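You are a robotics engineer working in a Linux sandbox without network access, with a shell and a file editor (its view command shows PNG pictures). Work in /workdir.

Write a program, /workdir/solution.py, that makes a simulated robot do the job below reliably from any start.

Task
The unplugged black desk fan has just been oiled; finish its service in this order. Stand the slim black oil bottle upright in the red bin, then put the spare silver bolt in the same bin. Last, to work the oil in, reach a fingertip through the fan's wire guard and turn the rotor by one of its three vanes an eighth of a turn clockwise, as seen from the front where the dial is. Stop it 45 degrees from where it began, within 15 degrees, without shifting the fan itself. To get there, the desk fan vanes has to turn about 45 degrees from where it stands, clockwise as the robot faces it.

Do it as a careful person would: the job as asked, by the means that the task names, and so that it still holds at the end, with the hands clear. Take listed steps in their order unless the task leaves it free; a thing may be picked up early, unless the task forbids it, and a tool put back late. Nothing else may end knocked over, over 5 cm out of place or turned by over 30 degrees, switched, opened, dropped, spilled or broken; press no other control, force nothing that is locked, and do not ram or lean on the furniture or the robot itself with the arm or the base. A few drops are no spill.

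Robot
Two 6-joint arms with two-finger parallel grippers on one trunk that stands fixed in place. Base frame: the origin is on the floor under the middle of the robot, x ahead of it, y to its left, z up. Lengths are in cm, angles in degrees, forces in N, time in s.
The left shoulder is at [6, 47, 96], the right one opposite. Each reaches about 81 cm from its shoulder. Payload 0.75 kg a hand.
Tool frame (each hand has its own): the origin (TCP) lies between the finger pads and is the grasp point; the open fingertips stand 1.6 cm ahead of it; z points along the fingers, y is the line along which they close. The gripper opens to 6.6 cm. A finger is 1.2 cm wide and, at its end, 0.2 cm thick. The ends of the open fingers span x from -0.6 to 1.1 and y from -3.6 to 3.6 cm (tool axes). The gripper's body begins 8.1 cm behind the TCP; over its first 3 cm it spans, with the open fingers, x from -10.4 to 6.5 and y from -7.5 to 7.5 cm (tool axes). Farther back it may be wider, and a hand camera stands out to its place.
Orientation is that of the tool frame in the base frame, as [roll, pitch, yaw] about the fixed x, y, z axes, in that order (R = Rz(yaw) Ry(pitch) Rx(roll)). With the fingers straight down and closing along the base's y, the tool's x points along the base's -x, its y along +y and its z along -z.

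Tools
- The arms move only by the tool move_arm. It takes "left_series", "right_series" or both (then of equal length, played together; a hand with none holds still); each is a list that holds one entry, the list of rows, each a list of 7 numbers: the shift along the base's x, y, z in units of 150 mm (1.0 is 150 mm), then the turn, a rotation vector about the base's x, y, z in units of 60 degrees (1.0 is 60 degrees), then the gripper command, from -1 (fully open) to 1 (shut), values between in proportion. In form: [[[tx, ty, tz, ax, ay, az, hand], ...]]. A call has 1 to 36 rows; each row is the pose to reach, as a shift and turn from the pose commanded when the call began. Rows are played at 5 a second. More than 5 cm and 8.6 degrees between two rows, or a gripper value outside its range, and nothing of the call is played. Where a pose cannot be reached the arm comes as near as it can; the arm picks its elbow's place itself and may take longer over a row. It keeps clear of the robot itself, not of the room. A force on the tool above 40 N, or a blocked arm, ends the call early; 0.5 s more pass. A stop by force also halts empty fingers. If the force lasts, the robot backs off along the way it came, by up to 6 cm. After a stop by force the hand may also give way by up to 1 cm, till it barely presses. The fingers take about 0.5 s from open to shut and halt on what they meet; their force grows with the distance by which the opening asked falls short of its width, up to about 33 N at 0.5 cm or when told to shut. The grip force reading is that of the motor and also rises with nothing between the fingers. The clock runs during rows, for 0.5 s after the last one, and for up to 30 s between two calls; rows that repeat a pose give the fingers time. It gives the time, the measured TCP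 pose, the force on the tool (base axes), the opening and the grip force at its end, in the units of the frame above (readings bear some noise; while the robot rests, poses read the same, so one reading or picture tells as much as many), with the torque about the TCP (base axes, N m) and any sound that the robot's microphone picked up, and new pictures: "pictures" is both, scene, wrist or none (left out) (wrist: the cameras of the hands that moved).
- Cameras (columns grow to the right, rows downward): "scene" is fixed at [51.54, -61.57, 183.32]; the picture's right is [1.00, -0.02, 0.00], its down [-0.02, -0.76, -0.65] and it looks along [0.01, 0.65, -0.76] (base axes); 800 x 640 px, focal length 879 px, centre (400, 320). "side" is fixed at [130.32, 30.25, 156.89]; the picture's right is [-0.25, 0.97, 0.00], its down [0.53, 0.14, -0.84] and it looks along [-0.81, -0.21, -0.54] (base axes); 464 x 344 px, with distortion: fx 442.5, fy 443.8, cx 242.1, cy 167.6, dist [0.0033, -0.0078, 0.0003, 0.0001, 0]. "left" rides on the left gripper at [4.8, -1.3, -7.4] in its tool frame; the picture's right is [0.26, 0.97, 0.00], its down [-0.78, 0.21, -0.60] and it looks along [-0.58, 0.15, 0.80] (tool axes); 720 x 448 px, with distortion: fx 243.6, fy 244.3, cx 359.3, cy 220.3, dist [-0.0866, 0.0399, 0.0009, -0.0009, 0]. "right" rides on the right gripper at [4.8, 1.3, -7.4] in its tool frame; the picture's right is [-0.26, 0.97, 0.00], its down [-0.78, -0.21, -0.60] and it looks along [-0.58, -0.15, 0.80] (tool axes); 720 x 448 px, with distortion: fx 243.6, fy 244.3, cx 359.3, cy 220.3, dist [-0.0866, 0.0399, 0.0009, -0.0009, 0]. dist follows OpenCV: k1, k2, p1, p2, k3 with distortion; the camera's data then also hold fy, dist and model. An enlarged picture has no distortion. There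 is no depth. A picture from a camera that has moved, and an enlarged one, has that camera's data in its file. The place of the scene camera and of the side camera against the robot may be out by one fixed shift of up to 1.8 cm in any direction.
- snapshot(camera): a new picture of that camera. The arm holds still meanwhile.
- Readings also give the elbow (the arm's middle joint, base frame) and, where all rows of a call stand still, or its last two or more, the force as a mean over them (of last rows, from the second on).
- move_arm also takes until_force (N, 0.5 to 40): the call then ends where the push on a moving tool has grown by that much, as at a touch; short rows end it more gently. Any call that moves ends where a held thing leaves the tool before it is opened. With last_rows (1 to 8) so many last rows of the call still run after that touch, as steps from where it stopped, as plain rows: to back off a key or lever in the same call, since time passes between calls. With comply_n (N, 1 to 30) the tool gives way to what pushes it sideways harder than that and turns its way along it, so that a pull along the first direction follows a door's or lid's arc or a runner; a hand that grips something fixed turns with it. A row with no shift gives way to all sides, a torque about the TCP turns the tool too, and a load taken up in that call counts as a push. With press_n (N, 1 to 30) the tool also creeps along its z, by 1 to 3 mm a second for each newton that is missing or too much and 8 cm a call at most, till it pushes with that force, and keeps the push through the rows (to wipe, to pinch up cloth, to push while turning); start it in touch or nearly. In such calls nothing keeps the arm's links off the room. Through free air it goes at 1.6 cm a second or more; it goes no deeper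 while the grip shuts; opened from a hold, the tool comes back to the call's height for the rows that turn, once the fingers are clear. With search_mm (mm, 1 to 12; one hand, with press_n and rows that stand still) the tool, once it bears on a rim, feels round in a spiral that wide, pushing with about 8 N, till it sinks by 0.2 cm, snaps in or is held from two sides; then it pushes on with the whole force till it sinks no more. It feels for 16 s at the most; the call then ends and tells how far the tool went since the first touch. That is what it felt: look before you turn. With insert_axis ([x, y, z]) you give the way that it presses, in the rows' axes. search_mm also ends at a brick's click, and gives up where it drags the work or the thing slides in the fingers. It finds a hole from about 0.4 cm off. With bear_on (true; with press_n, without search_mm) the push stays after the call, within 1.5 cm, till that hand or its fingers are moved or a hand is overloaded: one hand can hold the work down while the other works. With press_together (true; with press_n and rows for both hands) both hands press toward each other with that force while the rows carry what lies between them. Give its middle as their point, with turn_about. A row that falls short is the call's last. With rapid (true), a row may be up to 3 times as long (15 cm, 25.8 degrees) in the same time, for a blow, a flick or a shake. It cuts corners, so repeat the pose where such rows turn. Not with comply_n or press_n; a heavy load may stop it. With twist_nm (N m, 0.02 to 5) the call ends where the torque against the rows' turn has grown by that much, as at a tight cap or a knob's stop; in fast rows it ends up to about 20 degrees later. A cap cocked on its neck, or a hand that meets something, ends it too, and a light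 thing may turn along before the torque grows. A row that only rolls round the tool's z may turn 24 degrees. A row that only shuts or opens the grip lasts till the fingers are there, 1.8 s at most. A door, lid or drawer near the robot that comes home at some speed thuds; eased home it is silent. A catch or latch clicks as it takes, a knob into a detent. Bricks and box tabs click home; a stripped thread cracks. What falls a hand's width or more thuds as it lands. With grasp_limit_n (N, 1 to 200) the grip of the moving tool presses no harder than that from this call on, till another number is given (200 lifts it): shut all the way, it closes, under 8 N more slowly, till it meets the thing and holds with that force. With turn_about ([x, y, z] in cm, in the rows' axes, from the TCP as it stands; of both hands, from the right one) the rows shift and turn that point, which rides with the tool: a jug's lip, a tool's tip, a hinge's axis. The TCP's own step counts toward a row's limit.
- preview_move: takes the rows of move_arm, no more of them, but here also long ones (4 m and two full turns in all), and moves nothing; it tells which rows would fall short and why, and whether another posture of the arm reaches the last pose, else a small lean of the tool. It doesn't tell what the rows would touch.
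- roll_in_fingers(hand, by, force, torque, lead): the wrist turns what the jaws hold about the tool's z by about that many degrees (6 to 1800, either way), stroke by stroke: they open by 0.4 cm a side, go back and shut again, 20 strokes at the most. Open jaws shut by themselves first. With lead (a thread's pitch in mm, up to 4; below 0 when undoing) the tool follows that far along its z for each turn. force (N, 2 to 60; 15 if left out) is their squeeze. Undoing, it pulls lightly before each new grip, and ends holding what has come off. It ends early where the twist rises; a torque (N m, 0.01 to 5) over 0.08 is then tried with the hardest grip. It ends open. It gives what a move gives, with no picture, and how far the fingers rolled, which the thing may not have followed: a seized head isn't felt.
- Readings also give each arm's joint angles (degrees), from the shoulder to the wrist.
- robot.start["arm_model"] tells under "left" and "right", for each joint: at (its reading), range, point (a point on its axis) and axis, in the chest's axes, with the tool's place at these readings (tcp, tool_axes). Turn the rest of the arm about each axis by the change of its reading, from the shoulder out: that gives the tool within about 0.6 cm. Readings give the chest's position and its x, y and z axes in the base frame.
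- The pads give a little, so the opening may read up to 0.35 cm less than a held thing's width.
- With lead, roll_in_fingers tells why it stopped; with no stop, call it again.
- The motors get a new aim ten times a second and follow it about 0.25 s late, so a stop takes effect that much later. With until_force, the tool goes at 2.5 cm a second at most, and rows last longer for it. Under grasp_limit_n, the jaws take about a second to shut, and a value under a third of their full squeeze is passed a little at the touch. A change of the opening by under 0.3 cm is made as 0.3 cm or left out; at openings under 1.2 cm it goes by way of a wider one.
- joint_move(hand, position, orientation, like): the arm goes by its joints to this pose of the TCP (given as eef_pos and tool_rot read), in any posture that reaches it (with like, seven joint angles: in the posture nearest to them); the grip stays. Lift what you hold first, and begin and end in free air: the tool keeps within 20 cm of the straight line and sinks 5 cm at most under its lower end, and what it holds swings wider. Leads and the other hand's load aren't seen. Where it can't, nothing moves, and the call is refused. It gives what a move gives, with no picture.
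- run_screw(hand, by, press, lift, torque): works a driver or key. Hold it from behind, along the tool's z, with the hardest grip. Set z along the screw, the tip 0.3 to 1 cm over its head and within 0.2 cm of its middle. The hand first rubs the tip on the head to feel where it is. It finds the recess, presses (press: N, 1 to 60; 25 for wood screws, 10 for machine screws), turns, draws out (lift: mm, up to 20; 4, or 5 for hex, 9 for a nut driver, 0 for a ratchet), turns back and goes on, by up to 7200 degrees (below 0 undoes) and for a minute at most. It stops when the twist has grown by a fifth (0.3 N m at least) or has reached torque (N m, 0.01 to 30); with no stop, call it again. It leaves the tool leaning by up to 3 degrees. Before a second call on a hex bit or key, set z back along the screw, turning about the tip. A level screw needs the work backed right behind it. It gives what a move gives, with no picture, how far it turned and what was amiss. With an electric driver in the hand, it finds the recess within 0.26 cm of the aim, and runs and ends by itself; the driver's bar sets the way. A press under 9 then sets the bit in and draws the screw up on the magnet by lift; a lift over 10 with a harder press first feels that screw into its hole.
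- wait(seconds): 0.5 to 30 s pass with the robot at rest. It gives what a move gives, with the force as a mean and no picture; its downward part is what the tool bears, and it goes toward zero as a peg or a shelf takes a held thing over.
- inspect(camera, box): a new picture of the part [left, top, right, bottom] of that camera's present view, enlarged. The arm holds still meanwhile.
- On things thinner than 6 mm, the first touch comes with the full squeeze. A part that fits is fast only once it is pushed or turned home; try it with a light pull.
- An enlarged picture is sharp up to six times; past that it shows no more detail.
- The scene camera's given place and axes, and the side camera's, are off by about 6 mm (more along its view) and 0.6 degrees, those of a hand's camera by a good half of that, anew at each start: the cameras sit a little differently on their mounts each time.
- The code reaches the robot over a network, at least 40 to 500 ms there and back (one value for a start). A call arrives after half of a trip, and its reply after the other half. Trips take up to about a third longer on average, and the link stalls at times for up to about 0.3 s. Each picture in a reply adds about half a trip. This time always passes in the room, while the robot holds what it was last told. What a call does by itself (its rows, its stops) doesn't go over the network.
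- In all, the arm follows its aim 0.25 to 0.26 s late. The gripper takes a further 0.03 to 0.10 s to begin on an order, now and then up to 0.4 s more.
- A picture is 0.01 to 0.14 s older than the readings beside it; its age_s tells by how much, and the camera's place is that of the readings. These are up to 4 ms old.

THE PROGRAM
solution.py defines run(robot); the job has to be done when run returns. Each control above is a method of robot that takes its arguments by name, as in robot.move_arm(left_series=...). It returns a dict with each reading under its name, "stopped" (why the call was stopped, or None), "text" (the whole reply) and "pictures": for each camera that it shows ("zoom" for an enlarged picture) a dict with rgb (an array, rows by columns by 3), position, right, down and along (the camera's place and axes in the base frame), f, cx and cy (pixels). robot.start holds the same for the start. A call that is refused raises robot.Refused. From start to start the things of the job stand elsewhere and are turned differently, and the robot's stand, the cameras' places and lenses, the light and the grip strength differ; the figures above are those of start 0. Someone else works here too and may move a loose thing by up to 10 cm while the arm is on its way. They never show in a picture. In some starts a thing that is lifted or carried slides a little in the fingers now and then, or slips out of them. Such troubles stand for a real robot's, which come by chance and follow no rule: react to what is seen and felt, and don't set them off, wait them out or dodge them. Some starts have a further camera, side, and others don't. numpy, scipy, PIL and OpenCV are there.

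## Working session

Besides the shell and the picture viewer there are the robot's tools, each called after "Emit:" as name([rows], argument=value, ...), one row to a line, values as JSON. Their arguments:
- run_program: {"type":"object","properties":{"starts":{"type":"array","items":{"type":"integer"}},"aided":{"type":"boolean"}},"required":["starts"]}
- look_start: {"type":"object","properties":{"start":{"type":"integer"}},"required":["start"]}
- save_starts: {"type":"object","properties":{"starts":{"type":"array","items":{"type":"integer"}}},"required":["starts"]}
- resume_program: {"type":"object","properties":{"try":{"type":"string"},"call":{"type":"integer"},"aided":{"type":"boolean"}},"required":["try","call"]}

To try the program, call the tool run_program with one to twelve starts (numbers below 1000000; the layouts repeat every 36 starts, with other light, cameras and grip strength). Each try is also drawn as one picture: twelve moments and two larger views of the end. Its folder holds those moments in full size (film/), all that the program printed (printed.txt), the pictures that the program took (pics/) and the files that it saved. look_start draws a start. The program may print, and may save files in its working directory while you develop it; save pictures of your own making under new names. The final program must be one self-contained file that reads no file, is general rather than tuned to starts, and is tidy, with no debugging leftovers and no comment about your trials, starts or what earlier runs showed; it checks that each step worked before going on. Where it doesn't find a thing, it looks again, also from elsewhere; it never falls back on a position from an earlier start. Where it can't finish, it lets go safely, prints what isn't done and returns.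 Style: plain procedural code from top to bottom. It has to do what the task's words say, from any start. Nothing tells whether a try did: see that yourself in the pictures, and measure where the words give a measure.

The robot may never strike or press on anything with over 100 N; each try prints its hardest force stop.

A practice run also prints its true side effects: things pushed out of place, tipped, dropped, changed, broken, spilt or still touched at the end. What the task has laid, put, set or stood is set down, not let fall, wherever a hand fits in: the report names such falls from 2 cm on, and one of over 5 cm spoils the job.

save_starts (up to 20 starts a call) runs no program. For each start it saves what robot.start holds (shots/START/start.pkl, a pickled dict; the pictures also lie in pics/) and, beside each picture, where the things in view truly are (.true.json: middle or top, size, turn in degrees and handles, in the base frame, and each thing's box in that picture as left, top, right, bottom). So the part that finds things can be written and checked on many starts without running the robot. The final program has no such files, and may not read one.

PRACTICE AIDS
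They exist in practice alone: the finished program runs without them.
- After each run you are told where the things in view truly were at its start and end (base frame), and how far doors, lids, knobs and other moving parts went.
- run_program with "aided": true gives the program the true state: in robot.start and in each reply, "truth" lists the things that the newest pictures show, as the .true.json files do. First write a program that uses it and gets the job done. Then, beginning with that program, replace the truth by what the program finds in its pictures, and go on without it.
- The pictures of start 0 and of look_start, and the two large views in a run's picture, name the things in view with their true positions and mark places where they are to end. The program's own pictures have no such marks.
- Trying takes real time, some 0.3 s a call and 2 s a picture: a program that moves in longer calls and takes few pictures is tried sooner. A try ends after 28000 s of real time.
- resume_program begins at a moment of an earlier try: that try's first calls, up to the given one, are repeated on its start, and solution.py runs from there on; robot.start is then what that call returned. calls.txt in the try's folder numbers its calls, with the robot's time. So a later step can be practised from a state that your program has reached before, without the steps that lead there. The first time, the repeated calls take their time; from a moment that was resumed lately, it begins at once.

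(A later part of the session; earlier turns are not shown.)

```bash
cd /workdir && cat src/g_look.py && cat dev/h1.py dev/h2.py dev/trace.py
```

```text
# ---------------------------------------------------------------- looking and travelling

SEEN = {"bin": 0.3, "foot": 0.09, "bottle": 0.25, "bolt": 0.25}  # The least score at which a thing counts as seen.

# Places from which a hand camera surveys the table: position, heading, tilt and spin. The first is the arm's rest.
LOOKOUTS = {"left": [(38, 19, 115, -35, 26, 0), (52, 17, 111, -35, 42, 160), (45, 3, 112, -48, 20, 0)],
            "right": [(38, -19, 113, 15, 34, 0), (47, -20, 109, 30, 45, -160), (42, -34, 112, 25, 15, 0)]}


def travel(robot, arm, world, goal, load=None):
    """Go round the things to a posture. With a load it goes in legs, and ends if the load gives way in the fingers."""
    width = arm["width"]
    for _ in range(3):
        for leg in np.array_split(plan_way(arm, world, goal, load), 3 if load else 1):
            ran = play(robot, arm, leg)
            if load and abs(arm["width"] - width) > 0.5:
                return False
            if not ran:
                break
        if ran:
            return True
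    return False


def stand_off(robot, arm, world, place):
    """Take the open hand to a lookout."""
    goal = inverse(arm, np.array(place[:3], float), about(Z, place[3]) @ about(Y, 180 - place[4]) @ about(Z, place[5]))
    if np.abs(goal - arm["q"]).max() > 4:
        travel(robot, arm, world, goal)
    if arm["opening"] < OPEN:
        play(robot, arm, [arm["q"]], opening=OPEN, hold=2)


def fixed_views(robot, shifts):
    """New pictures of the fixed cameras, each with the shift that brings it into line with the arms."""
    return [{**carried(robot.snapshot(camera=camera)["pictures"][camera], shift, np.eye(3)), "name": camera}
            for camera, shift in shifts.items()]


def near(reach, yaw):
    """The span in which to search for a thing that rests on the table."""
    return reach, 0.3, yaw, 0.3


def on_table(name, pose):
    (p, R), height = levelled(name, pose)
    return np.r_[p[:2], TABLE + height], np.eye(3) if name == "foot" else R


def agreed_fit(views, world, name):
    """Fit a thing in each view. The pose on which the fits agree, and their joint score.
    The fixed cameras are brought into line by the bin, so its place is taken from the first view that shows it well."""
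    fits = [(pose, score) for pose, score in (refit(view, world, name, near(3.5, 12)) for view in views) if score > 0]
    if not fits:
        return None, 0
    places, scores = np.array([pose[0] for pose, _ in fits]), np.array([score for _, score in fits])
    groups = scores * (norm(places - places[:, None]) < (5 if name == "bin" else 1.8))
    weights = groups[np.argmax(groups.sum(1))]
    p, R = fits[np.argmax(weights > weights.sum() / (len(views) + 2))][0]
    return (p if name == "bin" else np.average(places, 0, weights), R), weights.sum()


def likelihood(world, name, pose, last):
    """Things mostly stay where they last were, and seldom leave the bin."""
    if last is None:
        return 1
    if norm(pose[0] - last[0]) < 2:
        return 1.4
    return 0.6 if in_bin({**world, name: last}, name) and not in_bin({**world, name: pose}, name) else 1


def find(views, world, name, last=None):
    """Look for a thing all over the table; the pose that the views together support best, or None."""
    guesses = {"bin": [(0, np.eye(3), 180, 6000)],
               "foot": [(0, np.eye(3), 1, 3000)],
               "bolt": [(0.85, LYING, 180, 20000)],
               "bottle": [(STANDING, np.eye(3), 1, 6000), (1.75, LYING, 180, 8000)]}[name]
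    candidates = []
    for view in views:
        for height, R, yaw, count in guesses:
            guess = np.array([62, -5, TABLE + height]), R
            candidates.append(fit_thing(unhidden(view, world, name), name, guess, near((16, 38), yaw), count))
        if last is not None:
            candidates.append(refit(view, {**world, name: on_table(name, last)}, name, near(4, 20)))
        if name == "bolt" and "bin" in world:
            inside = {**world, name: (world["bin"][0] + 1.1 * Z, LYING)}
            candidates.append(refit(view, inside, name, near(7, 180), 4000))
    best, most, tried = None, SEEN[name], []
    for pose, score in sorted(candidates, key=lambda candidate: -candidate[1]):
        if score < 0.03 or any(norm(pose[0] - p) < 3 for p in tried):
            continue
        tried.append(pose[0])
        for flip in (0, 180) if name in RODS and pose[1][2, 2] < 0.7 else (0,):
            fit, support = agreed_fit(views, {**world, name: (pose[0], about(Z, flip) @ pose[1])}, name)
            if support and support * likelihood(world, name, fit, last) > most:
                best, most = fit, support * likelihood(world, name, fit, last)
    return best and on_table(name, best)


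def locate(views, world, shifts):
    """The things that the views show. The bin serves to bring the fixed cameras into line with the first view."""
    found = {}
    for name in ("bin", "foot", "bottle", "bolt"):
        pose = find(views, found, name, world.get(name))
        if pose is not None:
            found[name] = pose
        for k, view in enumerate(views):
            if pose is not None and name == "bin" and "name" in view:
                fit, score = refit(view, found, name, near(4, 12))
                shift = (pose[0] - fit[0]) * (score > 0.35)
                views[k], shifts[view["name"]] = carried(view, shift, np.eye(3)), shifts[view["name"]] + shift
    return found


def survey(robot, arms, shifts, world):
    """Find the things anew with all cameras. While one is missing, look from other places as well.
    A bolt that was laid in the bin and shows nowhere else lies hidden behind the wall or the bottle."""
    views = []
    for k in range(3):
        for hand, arm in arms.items():
            stand_off(robot, arm, world, LOOKOUTS[hand][k])
        views = [look(robot, arm) for arm in arms.values()] + (views or fixed_views(robot, shifts))
        found = locate(views, world, shifts)
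        world.update(found)
        if len(found) == 4:
            break
    for hand, arm in arms.items():
        stand_off(robot, arm, world, LOOKOUTS[hand][0])
    for name in set(world) - set(found) - ({"bolt"} if in_bin(world, "bolt") else set()):
        del world[name]


from env import *
S=[]
for s in (35,71,32,34,13,14,26,8):
    for e in load('036:%d'%s):
        if e['tag'] in('lifted','tilted','over','down'): e['s']=s; S.append({k:e[k] for k in('s','tag','view','hold','w','truth','arms','hand','call')})
pickle.dump(S,open('/tmp/laden.pkl','wb')); print(len(S))
ims=[label(cv2.resize(bgr(e['view'])[:400,160:560],(230,230)),'%d %s %.2f'%(e['s'],e['tag'],e['w'])) for e in S if e['s'] in(35,71,32,8,34,26)]
sheet('h1',ims,7)
from env import *
PROFILE=np.array([(-6.5, 1.75), (2.5, 1.75), (3.5, 1.55), (4.8, 0.93), (6.5, 0.93)])
def flanks(eye, middle, axis):
    h = np.linspace(-6.5, 6.5, 40)
    r = np.interp(h, *PROFILE.T)
    to_eye = eye - middle
    height = (to_eye * axis).sum(-1, keepdims=True)
    toward = to_eye - height * axis
    near_side = np.clip((r + np.gradient(r, h) * (height - h)) / norm(toward)[:, None], -1, 1)
    frame = np.stack([unit(toward), unit(np.cross(axis, toward)), axis], -1)
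    return np.array([placed(np.stack([r * near_side, side * r * np.sqrt(1 - near_side ** 2), h + 0 * height], -1), middle, frame) for side in (-1, 1)])
def measure(view, hold, blurs=(3,1.5),count=3000):
    maps=edge_maps(view['rgb'],view['free'])
    def holds(x):
        axis = about(Y, x[:, 0]) @ hold[1] + np.outer(sind(x[:, 4]), Y)
        return np.array(RODS['bottle']['grip']) - x[:, 1:2] * axis + x[:, 2:3] * np.cross(Y, axis) + x[:, 3:4] * Y, axis
    field=sum(edge_field(maps,b) for b in blurs)/len(blurs)
    def cost(x):
        pixels=project(view,flanks(view['position'],*holds(x)))
        normals=unit(np.gradient(pixels,axis=2)+1e-9)[...,::-1]*[-1,1]
        a,b=(edge_response(field,p,n) for p,n in zip(pixels,normals))
        return -(a+b+np.minimum(a,b)).mean(1)
    x,c=search(cost,[0,2.5,0,0,0],[35,4,1.6,.3,3],count,50)
    return [v[0] for v in holds(x[:1])],x[0],-c[0]
if __name__=='__main__':
    S=pickle.load(open('/tmp/laden.pkl','rb')); ims=[]; t0=time.time()
    for e in S:
        hold=e['hold']; o=[]
        for d in (0,22,-22):
            h,x,sc=measure(e['view'],(hold[0],about(Y,d)@hold[1])); o.append('t%5.1f s%4.1f o%5.2f y%5.2f %.2f'%(x[0]+d,x[1],x[2],x[3],sc))
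            if d==0: h0=h
        p,R=e['arms'][e['hand']]['pose']; T=tr(e['truth'],'bottle')
        tl=np.degrees(np.arccos(unit(R@h0[1])[2])); 
        print(e['s'],e['tag'][:4],'w%.2f'%e['w'],'s%.1f'%((RODS['bottle']['grip']-hold[0])@hold[1]),'|',' | '.join(o),'| tilt %.0f true %s dz %.1f'%(tl,T and T.get('tilt'),(p+R@h0[0])[2]-T['centre'][2]))
        m=bgr(e['view']); dots(m,e['view'],flanks(e['view']['position'],h0[0][None],h0[1][None]).reshape(-1,3),r=2)
        if e['tag'] in('lifted','over'): ims.append(label(cv2.resize(m[:400,160:560],(230,230)),'%d %s'%(e['s'],e['tag'])))
    sheet('h2',ims,7); print((time.time()-t0)/len(S)/3)


# ================= dev tracing (not part of the solution)
import pickle, time, functools, traceback
np.set_printoptions(precision=1, suppress=True, linewidth=220)
LOG = []; STATE = dict(truth=None, calls=0, t=0, arms={}, world={}, load=None, tag='', reply=None)
def _tr(name):
    key = {'foot': 'vanes'}.get(name, name)
    c = [t for t in STATE['truth'] or [] if key in t['name'] and 'centre' in t and ('rework' in t['name'] or name != 'bin')]
    return c[0] if c else None
def _err(name, pose):
    t = _tr(name)
    if t is None: return '%s' % pose[0]
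    c = np.array(t['centre']) + {'bin': [0, 0, -3], 'foot': [3.6, 0, -26.5]}.get(name, 0)
    return '%s d%s' % (pose[0], pose[0] - c)
OUT = []; T0 = time.time()
def say(*a): OUT.append(' '.join(map(str, ('[%d %.0fs]' % (STATE['calls'], STATE['t']),) + a)))
class Spy:
    def __init__(s, r): s.r = r; s.start = r.start; s.Refused = r.Refused; STATE['truth'] = r.start.get('truth')
    def __getattr__(s, k):
        def f(*a, **kw):
            rep = getattr(s.r, k)(*a, **kw); STATE['calls'] += 1; STATE['t'] = rep.get('time_s', STATE['t'])
            STATE['pics'] = STATE.get('pics', 0) + len(rep.get('pictures') or {})
            if k == 'move_arm': STATE['reply'] = rep
            if rep.get('truth'): STATE['truth'] = rep['truth']
            if rep.get('stopped') or 'out of reach' in rep['text']: say('STOP', rep.get('stopped'), rep['text'][:160].replace('\n', ' '))
            for line in rep['text'].split('\n'):
                if 'sound' in line.lower() or 'heard' in line.lower(): say('SOUND', line[:120])
            return rep
        return f
def _keep(tag, view, **kw):
    v = {k: x for k, x in view.items() if k != 'colours'}
    v['rgb'] = cv2.imencode('.png', v['rgb'])[1]
    arms = {h: {k: a[k] for k in ('q', 'pose', 'width', 'shoulder', 'offset', 'shift')} for h, a in STATE['arms'].items()}
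    LOG.append(dict(tag=tag, call=STATE['calls'], view=v, truth=STATE['truth'], arms=arms, world=dict(STATE['world']), load=STATE['load'] and dict(STATE['load']), **kw))
def _wrap(name, after=None, before=None):
    if name not in globals(): return
    f = globals()[name]
    def g(*a, **k):
        pre = before(*a, **k) if before else None
        r = f(*a, **k)
        if after: after(r, pre, *a, **k)
        return r
    globals()[name] = g
def _tag(name): return lambda *a, **k: STATE.update(tag=name)
for _n in ('survey', 'still_there', 'watch', 'face_fan', 'track_guard'): _wrap(_n, before=_tag(_n))
_wrap('get_ready', before=lambda robot, arms, shifts, world: STATE.update(arms=arms, world=world))
_wrap('look', lambda r, pre, robot, arm: _keep(STATE['tag'], r, hand=arm['hand']))
_wrap('fixed_views', lambda r, pre, *a: [_keep(STATE['tag'], v) for v in r])
def _explain(r, pre, sights):
    for g in sights: _keep('guard', g['view'], hand=g['arm']['hand'], q=g['q'], rim=g['rim'], guard=g.get('guard'), score=g['score'])
    say('CAL', *['%d(%.0f)' % (100 * g['score'], norm(misfit(g, r)) if r is not None and 'guard' in g else -1) for g in sights], r, r is not None and _err('foot', (sights[0]['rim'] + r[18:] * [1, 1, 0] - FOOT_TO_RIM,)))
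_wrap('explain_sights', _explain)
_scores = []
_wrap('refit', lambda r, pre, v, w, n, *a, **k: _scores.append('%.2f' % r[1]))
def _find(r, pre, views, w, n, last=None):
    if r: _scores.clear(); [refit(v, {**w, n: r}, n, near(2 + 2 * (n == 'bin'), 12), 200) for v in views]
    say(' find', n, r and _err(n, r), '' if not r or n == 'foot' else 'yaw %.0f' % angle(*r[1][1::-1, 0 if r[1][2, 2] > .7 else 2]), 'LYING' * bool(r and n == 'bottle' and r[1][2, 2] < .7), *_scores[-len(views):]); _scores.clear()
_wrap('find', _find)
_wrap('still_there', lambda r, pre, robot, arm, w, n: say(' still', n, r, _err(n, w[n]), 'moved', w[n][0] - pre[0], _scores[-1]), lambda robot, arm, w, n: w[n])
_wrap('plan_carry', lambda r, pre, arm, w, n, *a, **k: say(' plan', n, arm['hand'], 'relay' if r['partner'] else 'direct', '%.2f' % r['cost'], 'grip', r['grip'], 'rest', r['rest'][0], 'gap %.1f fall %.1f slope %.0f' % (r['gap'], r['fall'], np.degrees(np.arccos(-r['spot'][1][2, 2])))) if r['cost'] < BLOCKED or len(a) > 1 else 0)
def _tips(arm): return placed(np.array([(x, s * arm['width'] / 2, 1.61) for x in (.86, -.11) for s in (1, -1)]), *arm['pose'])[:, 2].min()
_wrap('touch_down', lambda r, pre, robot, arm, pose, *a: say(' touch', r and round(r, 2), 'off', arm['pose'][0] - pose[0], 'tips z %.2f' % _tips(arm), STATE['reply'][arm['hand'] + '_wrist_force'], 'w', arm['width']))
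_wrap('pinch_low', lambda r, pre, robot, arm, pose: say(' pinch', arm['pose'][0] - pre, 'tips z %.2f' % _tips(arm), 'roll %.2f' % arm['pose'][1][2, 1], 'w', arm['width']), lambda robot, arm, pose: arm['pose'][0])
def _picked(r, pre, robot, plan, w, n, conf):
    STATE['load'] = r and {**r, 'hand': plan['arm']['hand']}
    say('PICK', n, plan['arm']['hand'], '>' * bool(plan['partner']), 'conf' * bool(conf), r and (r['hold'][0], 'ax %.0f' % angle(r['hold'][1][2], r['hold'][1][0])), 'w', plan['arm']['width'])
_wrap('pick_up', _picked)
def _watched(r, pre, robot, arms, shifts, arm):
    L = STATE['load']; say(' watch', _err(L['name'], held_pose(arm, L['hold'])), 'tilt', (_tr(L['name']) or {}).get('tilt'), 'w', arm['width'])
_wrap('watch', _watched)
_wrap('put_down', lambda r, pre, robot, arms, shifts, plan, w, l: (say('PUT', l['name'], w.get(l['name'], [None])[0], 'w', plan['arm']['width']), STATE.update(load=None)))
def _track(r, pre, robot, arm, fan, depth):
    t = _tr('foot') or {}; p, R = arm['pose']; Q = (p + R @ TIP - r[0][0]) @ upright(r[0])[1]; LOG[-1].update(fan0=fan, fan=r[0], depth=depth)
    say(' guard d%.1f sc %.2f tip x %.2f r %.2f a %.1f jump %.2f' % (depth, r[1], Q[0], norm(Q[1:]), angle(Q[2], -Q[1]), norm((p + R @ TIP - fan[0]) @ upright(fan)[1] - Q)), 'true', t.get('pivot'), t.get('axis'), t.get('now'))
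_wrap('track_guard', _track)
def _face(r, pre, *a):
    LOG[-1].update(fan=r[0]); say('FACE', r[0][0], turn_vector(r[0][1]), 'vane', r[1], 'true', (_tr('foot') or {}).get('now'))
_wrap('face_fan', _face)
_run = run
def run(robot):
    try: _run(Spy(robot))
    except Exception: print(traceback.format_exc())
    finally: pickle.dump(LOG, open('log.pkl', 'wb')); open('trace.txt', 'w').write('\n'.join(OUT) + '\n'); print('wall %.0f cpu %.0f pics %d' % (time.time() - T0, time.process_time(), STATE.get('pics', 0)))
```

View /workdir/v/h2.png

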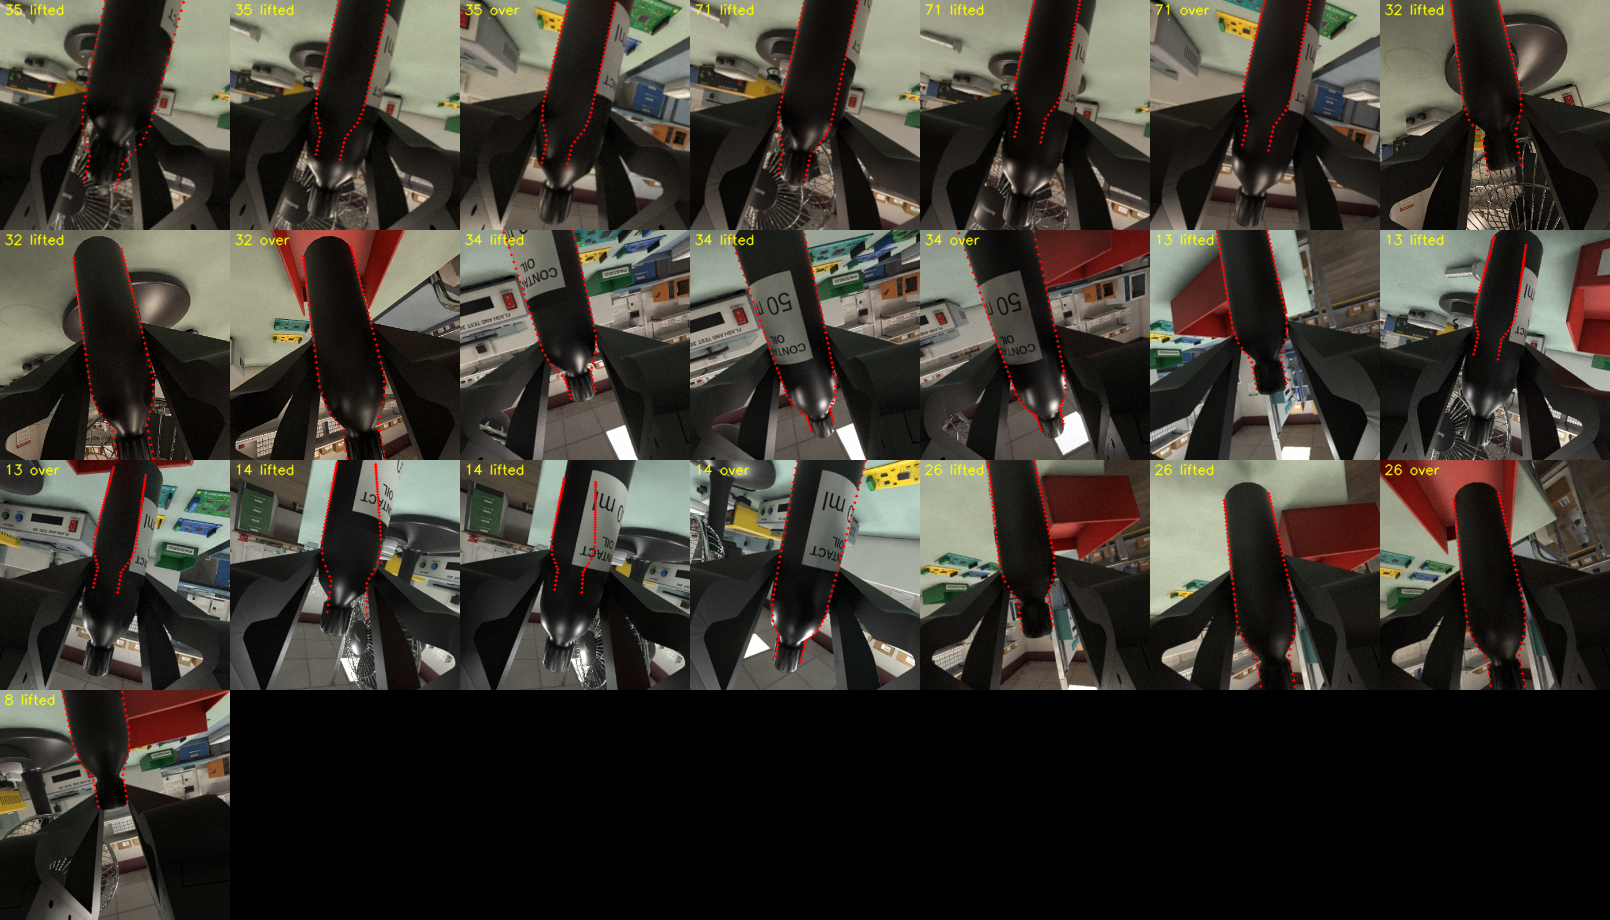

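```bash
cd /workdir && cat dev/env.py dev/x30.py && cat src/j_rotor.py && cat src/h_true.py
```

```text
"""dev environment: loads src/*.py into one namespace"""
import glob,pickle,json,sys,time
sys.path.insert(0,'/workdir/dev')
for _f in sorted(glob.glob('/workdir/src/[a-z]_*.py')): exec(compile(open(_f).read(),_f,'exec'))
import lay
np.set_printoptions(precision=2,suppress=True,linewidth=200)
def bgr(pic,k=1): return cv2.resize(np.ascontiguousarray(pic['rgb'][:,:,::-1]),None,fx=k,fy=k,interpolation=cv2.INTER_CUBIC)
def dots(m,pic,P,col=(0,0,255),k=1,r=1):
    for u in project(pic,P).reshape(-1,2):
        if np.abs(u).max()<3000: cv2.circle(m,tuple(int(v*16) for v in u*k-.5),int(r*16),col,-1,cv2.LINE_AA,4)
    return m
def crop(m,pic,p,half,k=1,size=None):
    u=(project(pic,p)*k).astype(int); h=int(half*k*pic['f']/norm(np.array(p)-pic['position']))
    c=cv2.getRectSubPix(m,(2*h,2*h),(float(u[0]),float(u[1])))
    return cv2.resize(c,(size,size),interpolation=cv2.INTER_CUBIC) if size else c
def sheet(name,ims,cols):
    ims=list(ims)
    while len(ims)%cols: ims.append(np.zeros_like(ims[0]))
    cv2.imwrite('/workdir/v/'+name+'.png',np.vstack([np.hstack(ims[i:i+cols]) for i in range(0,len(ims),cols)]))
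def label(m,s): cv2.putText(m,str(s),(4,14),0,0.45,(0,255,255),1,cv2.LINE_AA); return m
def load(run):
    L=pickle.load(open(glob.glob('/workdir/runs/%s/log.pkl'%(run.replace(':','_start') if ':' in run else run+'*'))[0],'rb'))
    for e in L:
        if 'view' in e: e['view']['rgb']=cv2.imdecode(e['view']['rgb'],1)
    return L
def tr(truth,name):
    c=[t for t in truth or [] if {'foot':'vanes','bin':'rework bin'}.get(name,name) in t['name'] and 'centre' in t]
    return c[0] if c else None


def laden(robot, arm, load, tag):
    _keep(tag, take_picture(robot, arm), hand=arm['hand'], hold=load['hold'], w=arm['width'])
    say('LADEN', tag, load['hold'], arm['width'], _tr('bottle'))

def _run(robot):
    arms = {hand: make_arm(robot.start, hand) for hand in ("left", "right")}
    shifts = {camera: np.zeros(3) for camera in ("scene", "side") if camera in robot.start["pictures"]}
    world = {}
    get_ready(robot, arms, shifts, world)
    survey(robot, arms, shifts, world)
    RODS['bottle']['widths'] = (0.6, 3.9)
    rng = np.random.default_rng(int(abs(world['bottle'][0][1]) * 1000))
    for along in (rng.choice([3.0, 3.6, 5.6]), None):
        plan = choose_plan(arms, world, 'bottle', [])
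        arm = plan['arm']
        if along: plan['grip'] = np.r_[along, plan['grip'][1:]]
        load = pick_up(robot, plan, world, 'bottle', False)
        if load is None:
            survey(robot, arms, shifts, world); continue
        laden(robot, arm, load, 'lifted')
        pose = arm['pose']
        if along:
            for t in (-18, 12):
                move(robot, arm, (pose[0] + 2 * Z, pose[1] @ about(Y, t)), step=1); laden(robot, arm, load, 'tilted')
            move(robot, arm, pose, step=1)
            touch_down(robot, arm, raised(pose, -3), -3); let_go(robot, arm, 'bottle')
            survey(robot, arms, shifts, world)
        else:
            _w = globals()['still_held']
            def sh(robot, arm, load):
                laden(robot, arm, load, 'over'); return arm['width'] > 0.5
            globals()['still_held'] = sh
            _lg = globals()['let_go']
            def lg(robot, arm, name):
                laden(robot, arm, load, 'down'); _lg(robot, arm, name)
            globals()['let_go'] = lg
            put_down(robot, arms, shifts, plan, world, load)
# ---------------------------------------------------------------- the rotor
# One finger of the open hand goes in flat through the guard's shoulder, between its front and its rim.

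TIP = np.array([0.37, 3.37, 1.61])
FINGER = np.array([0, -sind(14.7), cosd(14.7)])
ACROSS = np.cross(FINGER, X)
DEEP, SHALLOW = 2.55, 2.15  # The fingertip eases out as it sweeps, so that it does not bear on the vane's slope.
WANTED = 45
# Angles from a vane's middle at which the finger goes in and at which it pushes: clockwise on the vane's slope,
# and anticlockwise against its edge.
ONWARD, BACK = (12, -8.5), (-42, -36)


def upright(fan):
    """The fan's pose without the roll about its shaft, which the like wires leave open."""
    return fan[0], fan[1] @ about(X, -angle(fan[1][2, 1], fan[1][2, 2]))


def reaching(fan, a, depth):
    """The tool pose that has the fingertip 'depth' inside the guard at angle a, in the middle of the slightly
    twelve-sided gap. The wrist trails: clear of the table low down, and within reach high up."""
    p, frame = upright(fan)
    gap = -2.77 * X + (11.76 + 0.12 * cosd(12 * a)) * outward(a)
    x, z = -outward(a + 90), unit(X - outward(a))
    R = np.column_stack([x, np.cross(z, x), z]) @ about(ACROSS, np.interp(a, (-50, 0, 12, 36), (15, 0, 0, -25)))
    return p + frame @ (gap + R @ (depth * FINGER - TIP)), frame @ R


def face_fan(robot, arms, shifts, world):
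    """Look at the fan from the front. Returns its pose and the angle of a vane."""
    for offset, facing in (((-31, -4, 1.5), 15), ((-34, -9, -3), 25), ((-28, 3, 5), 0)):
        if "foot" in world:
            guess = world["foot"][0] + FOOT_TO_RIM
            stand_off(robot, arms["right"], world, (*(guess + offset), facing, 34, 0))
            view = look(robot, arms["right"])
            fan, score = find_guard(view, (guess, np.eye(3)), guess)
            vane, contrast = vane_angle(view, upright(fan))
            if score > 0.25 and contrast > 0.25:
                return fan, vane
        survey(robot, arms, shifts, world)
    raise Trouble("the fan's guard and vanes cannot be made out")


def track_guard(robot, arm, fan, depth):
    """The fan's pose in a new picture of the hand, searched the wider the farther the finger still is from it."""
    view, tip = look(robot, arm), arm["pose"][0] + arm["pose"][1] @ TIP
    if depth < -2:
        return fit_guard(view, fan, tip, (2, 0.7), (6, 3, 2, 1.3), 300)
    return fit_guard(view, fan, tip, (0.8, 0.25), (3, 2, 1.3), 30)


def shortfall(arm, goal):
    """How far the fingertip is from where a tool pose would have it, in that pose's axes."""
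    return (goal[0] - arm["pose"][0] - arm["pose"][1] @ TIP) @ goal[1] + TIP


def stroke(robot, arm, world, fan, first, last):
    """Put the fingertip through the guard at one angle, sweep it to another, and draw it out backwards.
    It is steered clear of the gap's walls, and never forced much deeper than it has got."""
    sense = np.sign(last - first)
    way = [(first, depth) for depth in (-3, -1.3, 0, 1)] + [(first + 2 * sense, 1.8)]
    way += list(np.linspace((first + 4 * sense, DEEP), (last, SHALLOW), int(abs(last - first) / 6) + 2))
    a, depth, steer = first, -7, 0
    ran = (travel(robot, arm, world, inverse(arm, *reaching(fan, a, -14)))
           and move(robot, arm, reaching(fan, a, depth), step=1))
    for next_a, next_depth in way:
        found, score = track_guard(robot, arm, fan, depth) if ran else (fan, 0)
        if score < 0.2:
            break
        if depth > 2:
            next_depth = min(next_depth, depth + 0.3 - shortfall(arm, reaching(found, a, depth)) @ FINGER)
        fan, a, depth = found, next_a, next_depth
        p, R = goal = reaching(fan, a, depth)
        ran = move(robot, arm, (p + steer * R @ ACROSS, R), step=1 if depth < 1.5 else 0.5, learn=0.7 * (depth < 0.5))
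        ran = ran and (depth < -2 or shortfall(arm, goal) @ FINGER < 0.7)
        if depth > 0.5:
            steer = np.clip(steer + 0.6 * shortfall(arm, goal) @ ACROSS, -0.4, 0.4)
    for out, back in ((1.6, 4), (0.8, 5), (-1, 5), (-4, 8), (-12, 12)):
        if out < depth:
            found, score = track_guard(robot, arm, fan, depth) if depth > 0 else (fan, 0)
            fan, a, depth = found if score > 0.2 else fan, a - sense * min(back, abs(a - first)), out
            move(robot, arm, reaching(fan, a, depth), step=0.5 if depth > -2 else 1.5, learn=0)


def turn_rotor(robot, arms, shifts, world):
    """Turn the rotor clockwise, with further strokes if the view from the front shows that it fell short or ran on."""
    before, start = face_fan(robot, arms, shifts, world)
    arm, fan, turned = arms["right"], before, 0
    for _ in range(5):
        enter, push = ONWARD if turned < WANTED else BACK
        strokes = [(vane - turned + enter, vane - WANTED + push) for vane in start + np.array([-120, 0, 120])]
        costs = [max(strain(arm, without(world, "foot"), inverse(arm, *reaching(fan, a, depth)), OPEN)
                     for a, depth in ((first, -14), (first, DEEP), (last, SHALLOW))) for first, last in strokes]
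        if min(costs) > BLOCKED:
            break
        stroke(robot, arm, world, fan, *strokes[np.argmin(costs)])
        fan, now = face_fan(robot, arms, shifts, world)
        turned = wrap(start - now - WANTED, 120) + WANTED
        if abs(turned - WANTED) < 10:
            break
    if abs(turned - WANTED) > 13:
        raise Trouble("the rotor has turned by %.0f degrees" % turned)
    if norm(fan[0] - before[0]) > 1.5:
        raise Trouble("the fan has shifted")
    return turned


# ---------------------------------------------------------------- calibrating the arms on the fan's guard
# The errors are nine for each arm (six joints and the shoulder's place) and three for the fan (x, y and its turn).

ERROR_SIZES = np.array([2, 0.5, 0.5, 5, 2.5, 3, 1, 0.6, 1] * 2 + [4, 4, 3])
ARM_ERRORS = {"left": slice(0, 9), "right": slice(9, 18)}

# Places from which a hand camera looks at the guard, in unlike postures. Headings count from the way to the fan.
GUARD_VIEWS = {"left": [(32, 3, 108, 45, 85, 70), (46, 4, 124, 25, 85, -150), (47, 2, 123, -5, 75, 10),
                        (46, 6, 105, -50, 65, -65), (46, 4, 110, -55, 100, -90)],
               "right": [(47, -23, 113, 20, 25, 15), (47, -47, 112, 15, 70, 115), (47, -19, 120, 65, 90, 95),
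                         (47, -33, 124, -35, 85, 145), (46, -14, 109, -10, 90, 125)]}


def expected_guard(sight, errors):
    """The guard's pose in the tool frame, if the readings have these errors."""
    error = errors[ARM_ERRORS[sight["arm"]["hand"]]]
    p, R = linkage(sight["arm"], sight["q"] + error[:6])[2:]
    return (sight["rim"] + errors[18:] * [1, 1, 0] - p - error[6:]) @ R, R.T @ about(Z, errors[20])


def misfit(sight, errors, with_roll=True):
    """How far the guard is seen from where it is expected, in units of the usual scatter."""
    p, R = expected_guard(sight, errors)
    twist = turn_vector(R.T @ sight["guard"][1])
    return np.r_[(sight["guard"][0] - p) / 0.2, with_roll * wrap(twist[0], WIRE_PITCH) / 0.8, twist[1:] / 1.2]


def explain_sights(sights):
    """The errors that account for the sights of the guard, or None if too few of them agree."""
    def residuals(x, chosen, with_roll):
        return np.concatenate([misfit(sights[k], x, with_roll) for k in chosen] + [x / ERROR_SIZES])

    errors, agreed = 0 * ERROR_SIZES, []
    for pivot_share in (1, 0, 0.5, 1):
        for k, sight in enumerate(sights):
            if k not in agreed:
                guess = expected_guard(sight, errors)
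                pivot = guess[0] + pivot_share * (sight["view"]["position"] - guess[0])
                guard, score = find_guard(sight["view"], guess, pivot)
                if score > sight["score"]:
                    sight.update(guard=guard, score=score)
        clear = [k for k, sight in enumerate(sights) if sight["score"] > 0.3]
        for with_roll, loss in ((False, "soft_l1"), (True, "cauchy")):
            errors = least_squares(residuals, errors, loss=loss, f_scale=2, args=(clear, with_roll)).x
        agreed = [k for k in clear if norm(misfit(sights[k], errors)) < 6]
        if len(agreed) == len(sights):
            break
    hands = [sights[k]["arm"]["hand"] for k in agreed]
    return errors if min(map(hands.count, ARM_ERRORS)) >= 3 else None


def calibrate_arms(robot, arms, world):
    """Correct both arms' readings, so that they and the fan agree. False if the guard was not seen well enough."""
    rim, sights = world["foot"][0] + FOOT_TO_RIM, []
    for hand, arm in arms.items():
        for x, y, z, facing, tilt, spin in GUARD_VIEWS[hand]:
            stand_off(robot, arm, world, (x, y, z, facing + angle(rim[1] - y, rim[0] - x), tilt, spin))
            sights.append(dict(view=take_picture(robot, arm), q=arm["q"], arm=arm, rim=rim, score=0))
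        stand_off(robot, arm, world, LOOKOUTS[hand][0])
    errors = explain_sights(sights)
    if errors is None:
        return False
    for hand, arm in arms.items():
        joints, shift = np.split(errors[ARM_ERRORS[hand]], [6])
        arm.update(offset=joints, shift=shift, shoulder=arm["shoulder"] + shift,
                   q=arm["q"] + joints, aim=arm["aim"] + joints)
        arm["pose"] = linkage(arm, arm["q"])[2:]
    return True
```

```bash
cd /workdir && for f in runs/0{23,24,27,29,31,32}_start*/trace.txt; do awk -v f=$(dirname $f | sed 's/runs\///') '/PICK bottle/{b=1; printf "%s PICK %s w=%s\n", f, $5, $NF} /PICK bolt/{b=0} b&&/ watch/{print "      ", $0} b&&/LYING/{print "      ", $0}' $f; done | cut -c1-120 | awk '{printf "%s%s", (/PICK/?"\n":" "), $0}' | sed 's/  */ /g; s/\[[0-9]* [0-9]*s\]//g; s/watch \[[^]]*\]//g' | head -90
```

```text
023_start0 PICK (array([ w=3.25   d[ 0.3 -0.2 -0. ] tilt 2 w 3.25
023_start10 PICK (array([1.3, w=3.18
023_start10 PICK (array([1.8, w=3.28   d[ 0.4 -0.5 0. ] tilt 1 w 3.28
023_start13 PICK None w=6.6
023_start13 PICK (array([ w=3.28
023_start13 PICK None w=6.6
023_start13 PICK (array([1.1, w=3.28
023_start13 PICK None w=6.6
023_start13 PICK (array([1.4, w=3.28
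023_start13 PICK (array([1.3, w=3.28   d[ 0.1 0.4 -0. ] tilt 1 w 3.28
023_start19 PICK (array([1. w=3.28
023_start19 PICK (array([1.5, w=3.28   d[ 0.5 0.6 -0.1] tilt 1 w 3.13
023_start3 PICK (array([ w=3.12   d[0.5 0.6 0.1] tilt 1 w 3.12
023_start5 PICK (array([1.8, w=3.15   d[ 0.6 0.7 -0. ] tilt 1 w 3.15
024_start1 PICK (array([-1.1, w=3.26   d[ 0.1 -0.7 0.1] tilt 5 w 3.26
024_start13 PICK (array([ w=3.24   d[ 0.2 0.1 -0. ] tilt 0 w 3.24
024_start2 PICK (array([1.9, w=3.12   d[ 0.2 -0.1 -0. ] tilt 1 w 3.12
024_start3 PICK (array([ w=3.12   d[0.5 0.6 0.1] tilt 1 w 3.12
024_start4 PICK (array([0.9, w=3.15
024_start4 PICK (array([1.7, w=3.21   d[ 0.4 0. -0.1] tilt 2 w 3.21
024_start6 PICK (array([1.2, w=3.19
024_start6 PICK (array([-0.8, w=3.31   d[-0.3 -0. -0.1] tilt 0 w 3.31
024_start7 PICK (array([1.9, w=3.2   d[ 0.4 -0.5 0.1] tilt 0 w 3.2
024_start8 PICK (array([1.7, w=3.25   d[ 0.6 -0.5 0. ] tilt 3 w 3.11
027_start120 PICK (array([ w=3.22   d[ 0.2 -0.3 0.1] tilt 1 w 3.22
027_start158 PICK (array([-1. w=3.28   d[-0.6 0.2 1.4] tilt 11 w 3.28   d[-0.6 0.1 1.4] tilt 12 w 3.28   d[-1.4 0.5 1.5] tilt 36 w 3.28  find bottle [64.1 -2. 86.8] d[-0.6 -0.6 -0. ] yaw 152 LYING 0.07 0.17 0.17 0.13
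027_start158 PICK (array([-0.8, w=3.35   d[-0.4 -0.1 0.4] tilt 2 w 3.35   d[-0.3 -0. 0.5] tilt 2 w 3.28   d[-0.2 0.1 0.5] tilt 1 w 3.28
027_start158 PICK (array([ w=3.24  find bottle [58.6 30.9 86.8] d[30.5 4.4 85. ] yaw -10 LYING 0.10 -0.01 0.12 0.02 -0.40 0.05
027_start195 PICK (array([1.9, w=2.93   d[ 1. 0.3 -0.1] tilt 0 w 2.93
027_start232 PICK (array([-1. w=3.29   d[-0.3 0.7 -0.2] tilt 1 w 3.29
027_start269 PICK (array([1.2, w=3.28
027_start269 PICK (array([ w=3.28   d[0. 0.1 0.1] tilt 1 w 3.28
027_start306 PICK (array([ w=3.36   d[-0.4 0.6 -0.3] tilt 0 w 3.36
027_start324 PICK (array([-1.1, w=3.26   d[ 0.2 -0.3 -0.1] tilt 3 w 3.26
027_start365 PICK (array([ w=2.92   d[ 1.2 1.2 -0. ] tilt 0 w 2.92
027_start406 PICK (array([1.2, w=3.27
027_start406 PICK (array([ w=3.31   d[ 0.4 -0.7 0. ] tilt 1 w 3.31
027_start45 PICK (array([ w=3.22
027_start45 PICK (array([ w=3.26   d[ 0.6 -0.8 0. ] tilt 0 w 3.24
027_start451 PICK (array([1.1, w=3.28
027_start451 PICK (array([ w=3.26   d[0.2 0.6 0.1] tilt 1 w 3.26
027_start83 PICK (array([2. w=3.26   d[ 1.1 -0.2 0. ] tilt 1 w 3.26
029_start123 PICK (array([ w=3.25
029_start123 PICK (array([ w=3.33   d[-0.4 0.4 -0.1] tilt 0 w 3.33
029_start158 PICK (array([-0.1, w=3.28
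029_start158 PICK (array([0.8, w=3.12   d[ 0.2 -0.2 -0.2] tilt 0 w 3.12
029_start160 PICK (array([ w=3.28   d[-0.4 0.7 -0.1] tilt 1 w 3.28
029_start194 PICK (array([0.8, w=3.18   d[-0.2 -0.5 -0.2] tilt 0 w 3.18
029_start197 PICK (array([-0. w=3.25
029_start197 PICK (array([0.4, w=3.28   d[ 0.5 -0. 0.1] tilt 0 w 3.28
029_start234 PICK (array([ w=3.15   d[ 0.2 0.8 -0. ] tilt 2 w 3.15
029_start264 PICK (array([ w=3.28   d[-0.1 -0.1 0. ] tilt 0 w 3.28
029_start269 PICK (array([ w=3.28
029_start269 PICK (array([ w=3.21   d[0.5 0.1 1.3] tilt 8 w 3.21
029_start299 PICK (array([ w=3.26
029_start299 PICK (array([-0. w=3.2   d[ 1.4 -0.2 -0. ] tilt 1 w 3.2
029_start306 PICK (array([-0.1, w=3.28   d[ 0.1 0.8 -0.2] tilt 1 w 3.28
029_start360 PICK (array([ w=3.24   d[ 0.3 -0.2 -0. ] tilt 0 w 3.24
029_start81 PICK (array([ w=3.22
029_start81 PICK (array([ w=3.25   d[ 0.7 -0.6 -0. ] tilt 1 w 3.25
031_start21 PICK (array([-0., w=3.26
031_start21 PICK (array([0.8, w=3.01   d[ 0.6 -0.7 0.1] tilt 1 w 2.93
032_start21 PICK left w=3.18   d[ 0.2 -0.1 -0.1] tilt 1 w 3.18
032_start44 PICK right w=3.27   d[ 0.8 -0.4 -0. ] tilt 0 w 3.27
032_start49 PICK right w=3.3   d[ 0.3 0.1 -0.2] tilt 0 w 3.3
032_start50 PICK left w=3.13   d[ 0. -0.5 0. ] tilt 1 w 3.13
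032_start56 PICK right w=3.06   d[-0.1 0.7 -0.1] tilt 0 w 3.06
032_start57 PICK right w=3.27
032_start57 PICK right w=3.27   d[ 0.2 -0.1 -0.2] tilt 1 w 3.27
032_start62 PICK right w=3.28   d[ 0.4 0.1 -0. ] tilt 0 w 3.28
032_start65 PICK right w=3.28   d[ 0.6 -0.8 -0. ] tilt 0 w 3.28
```

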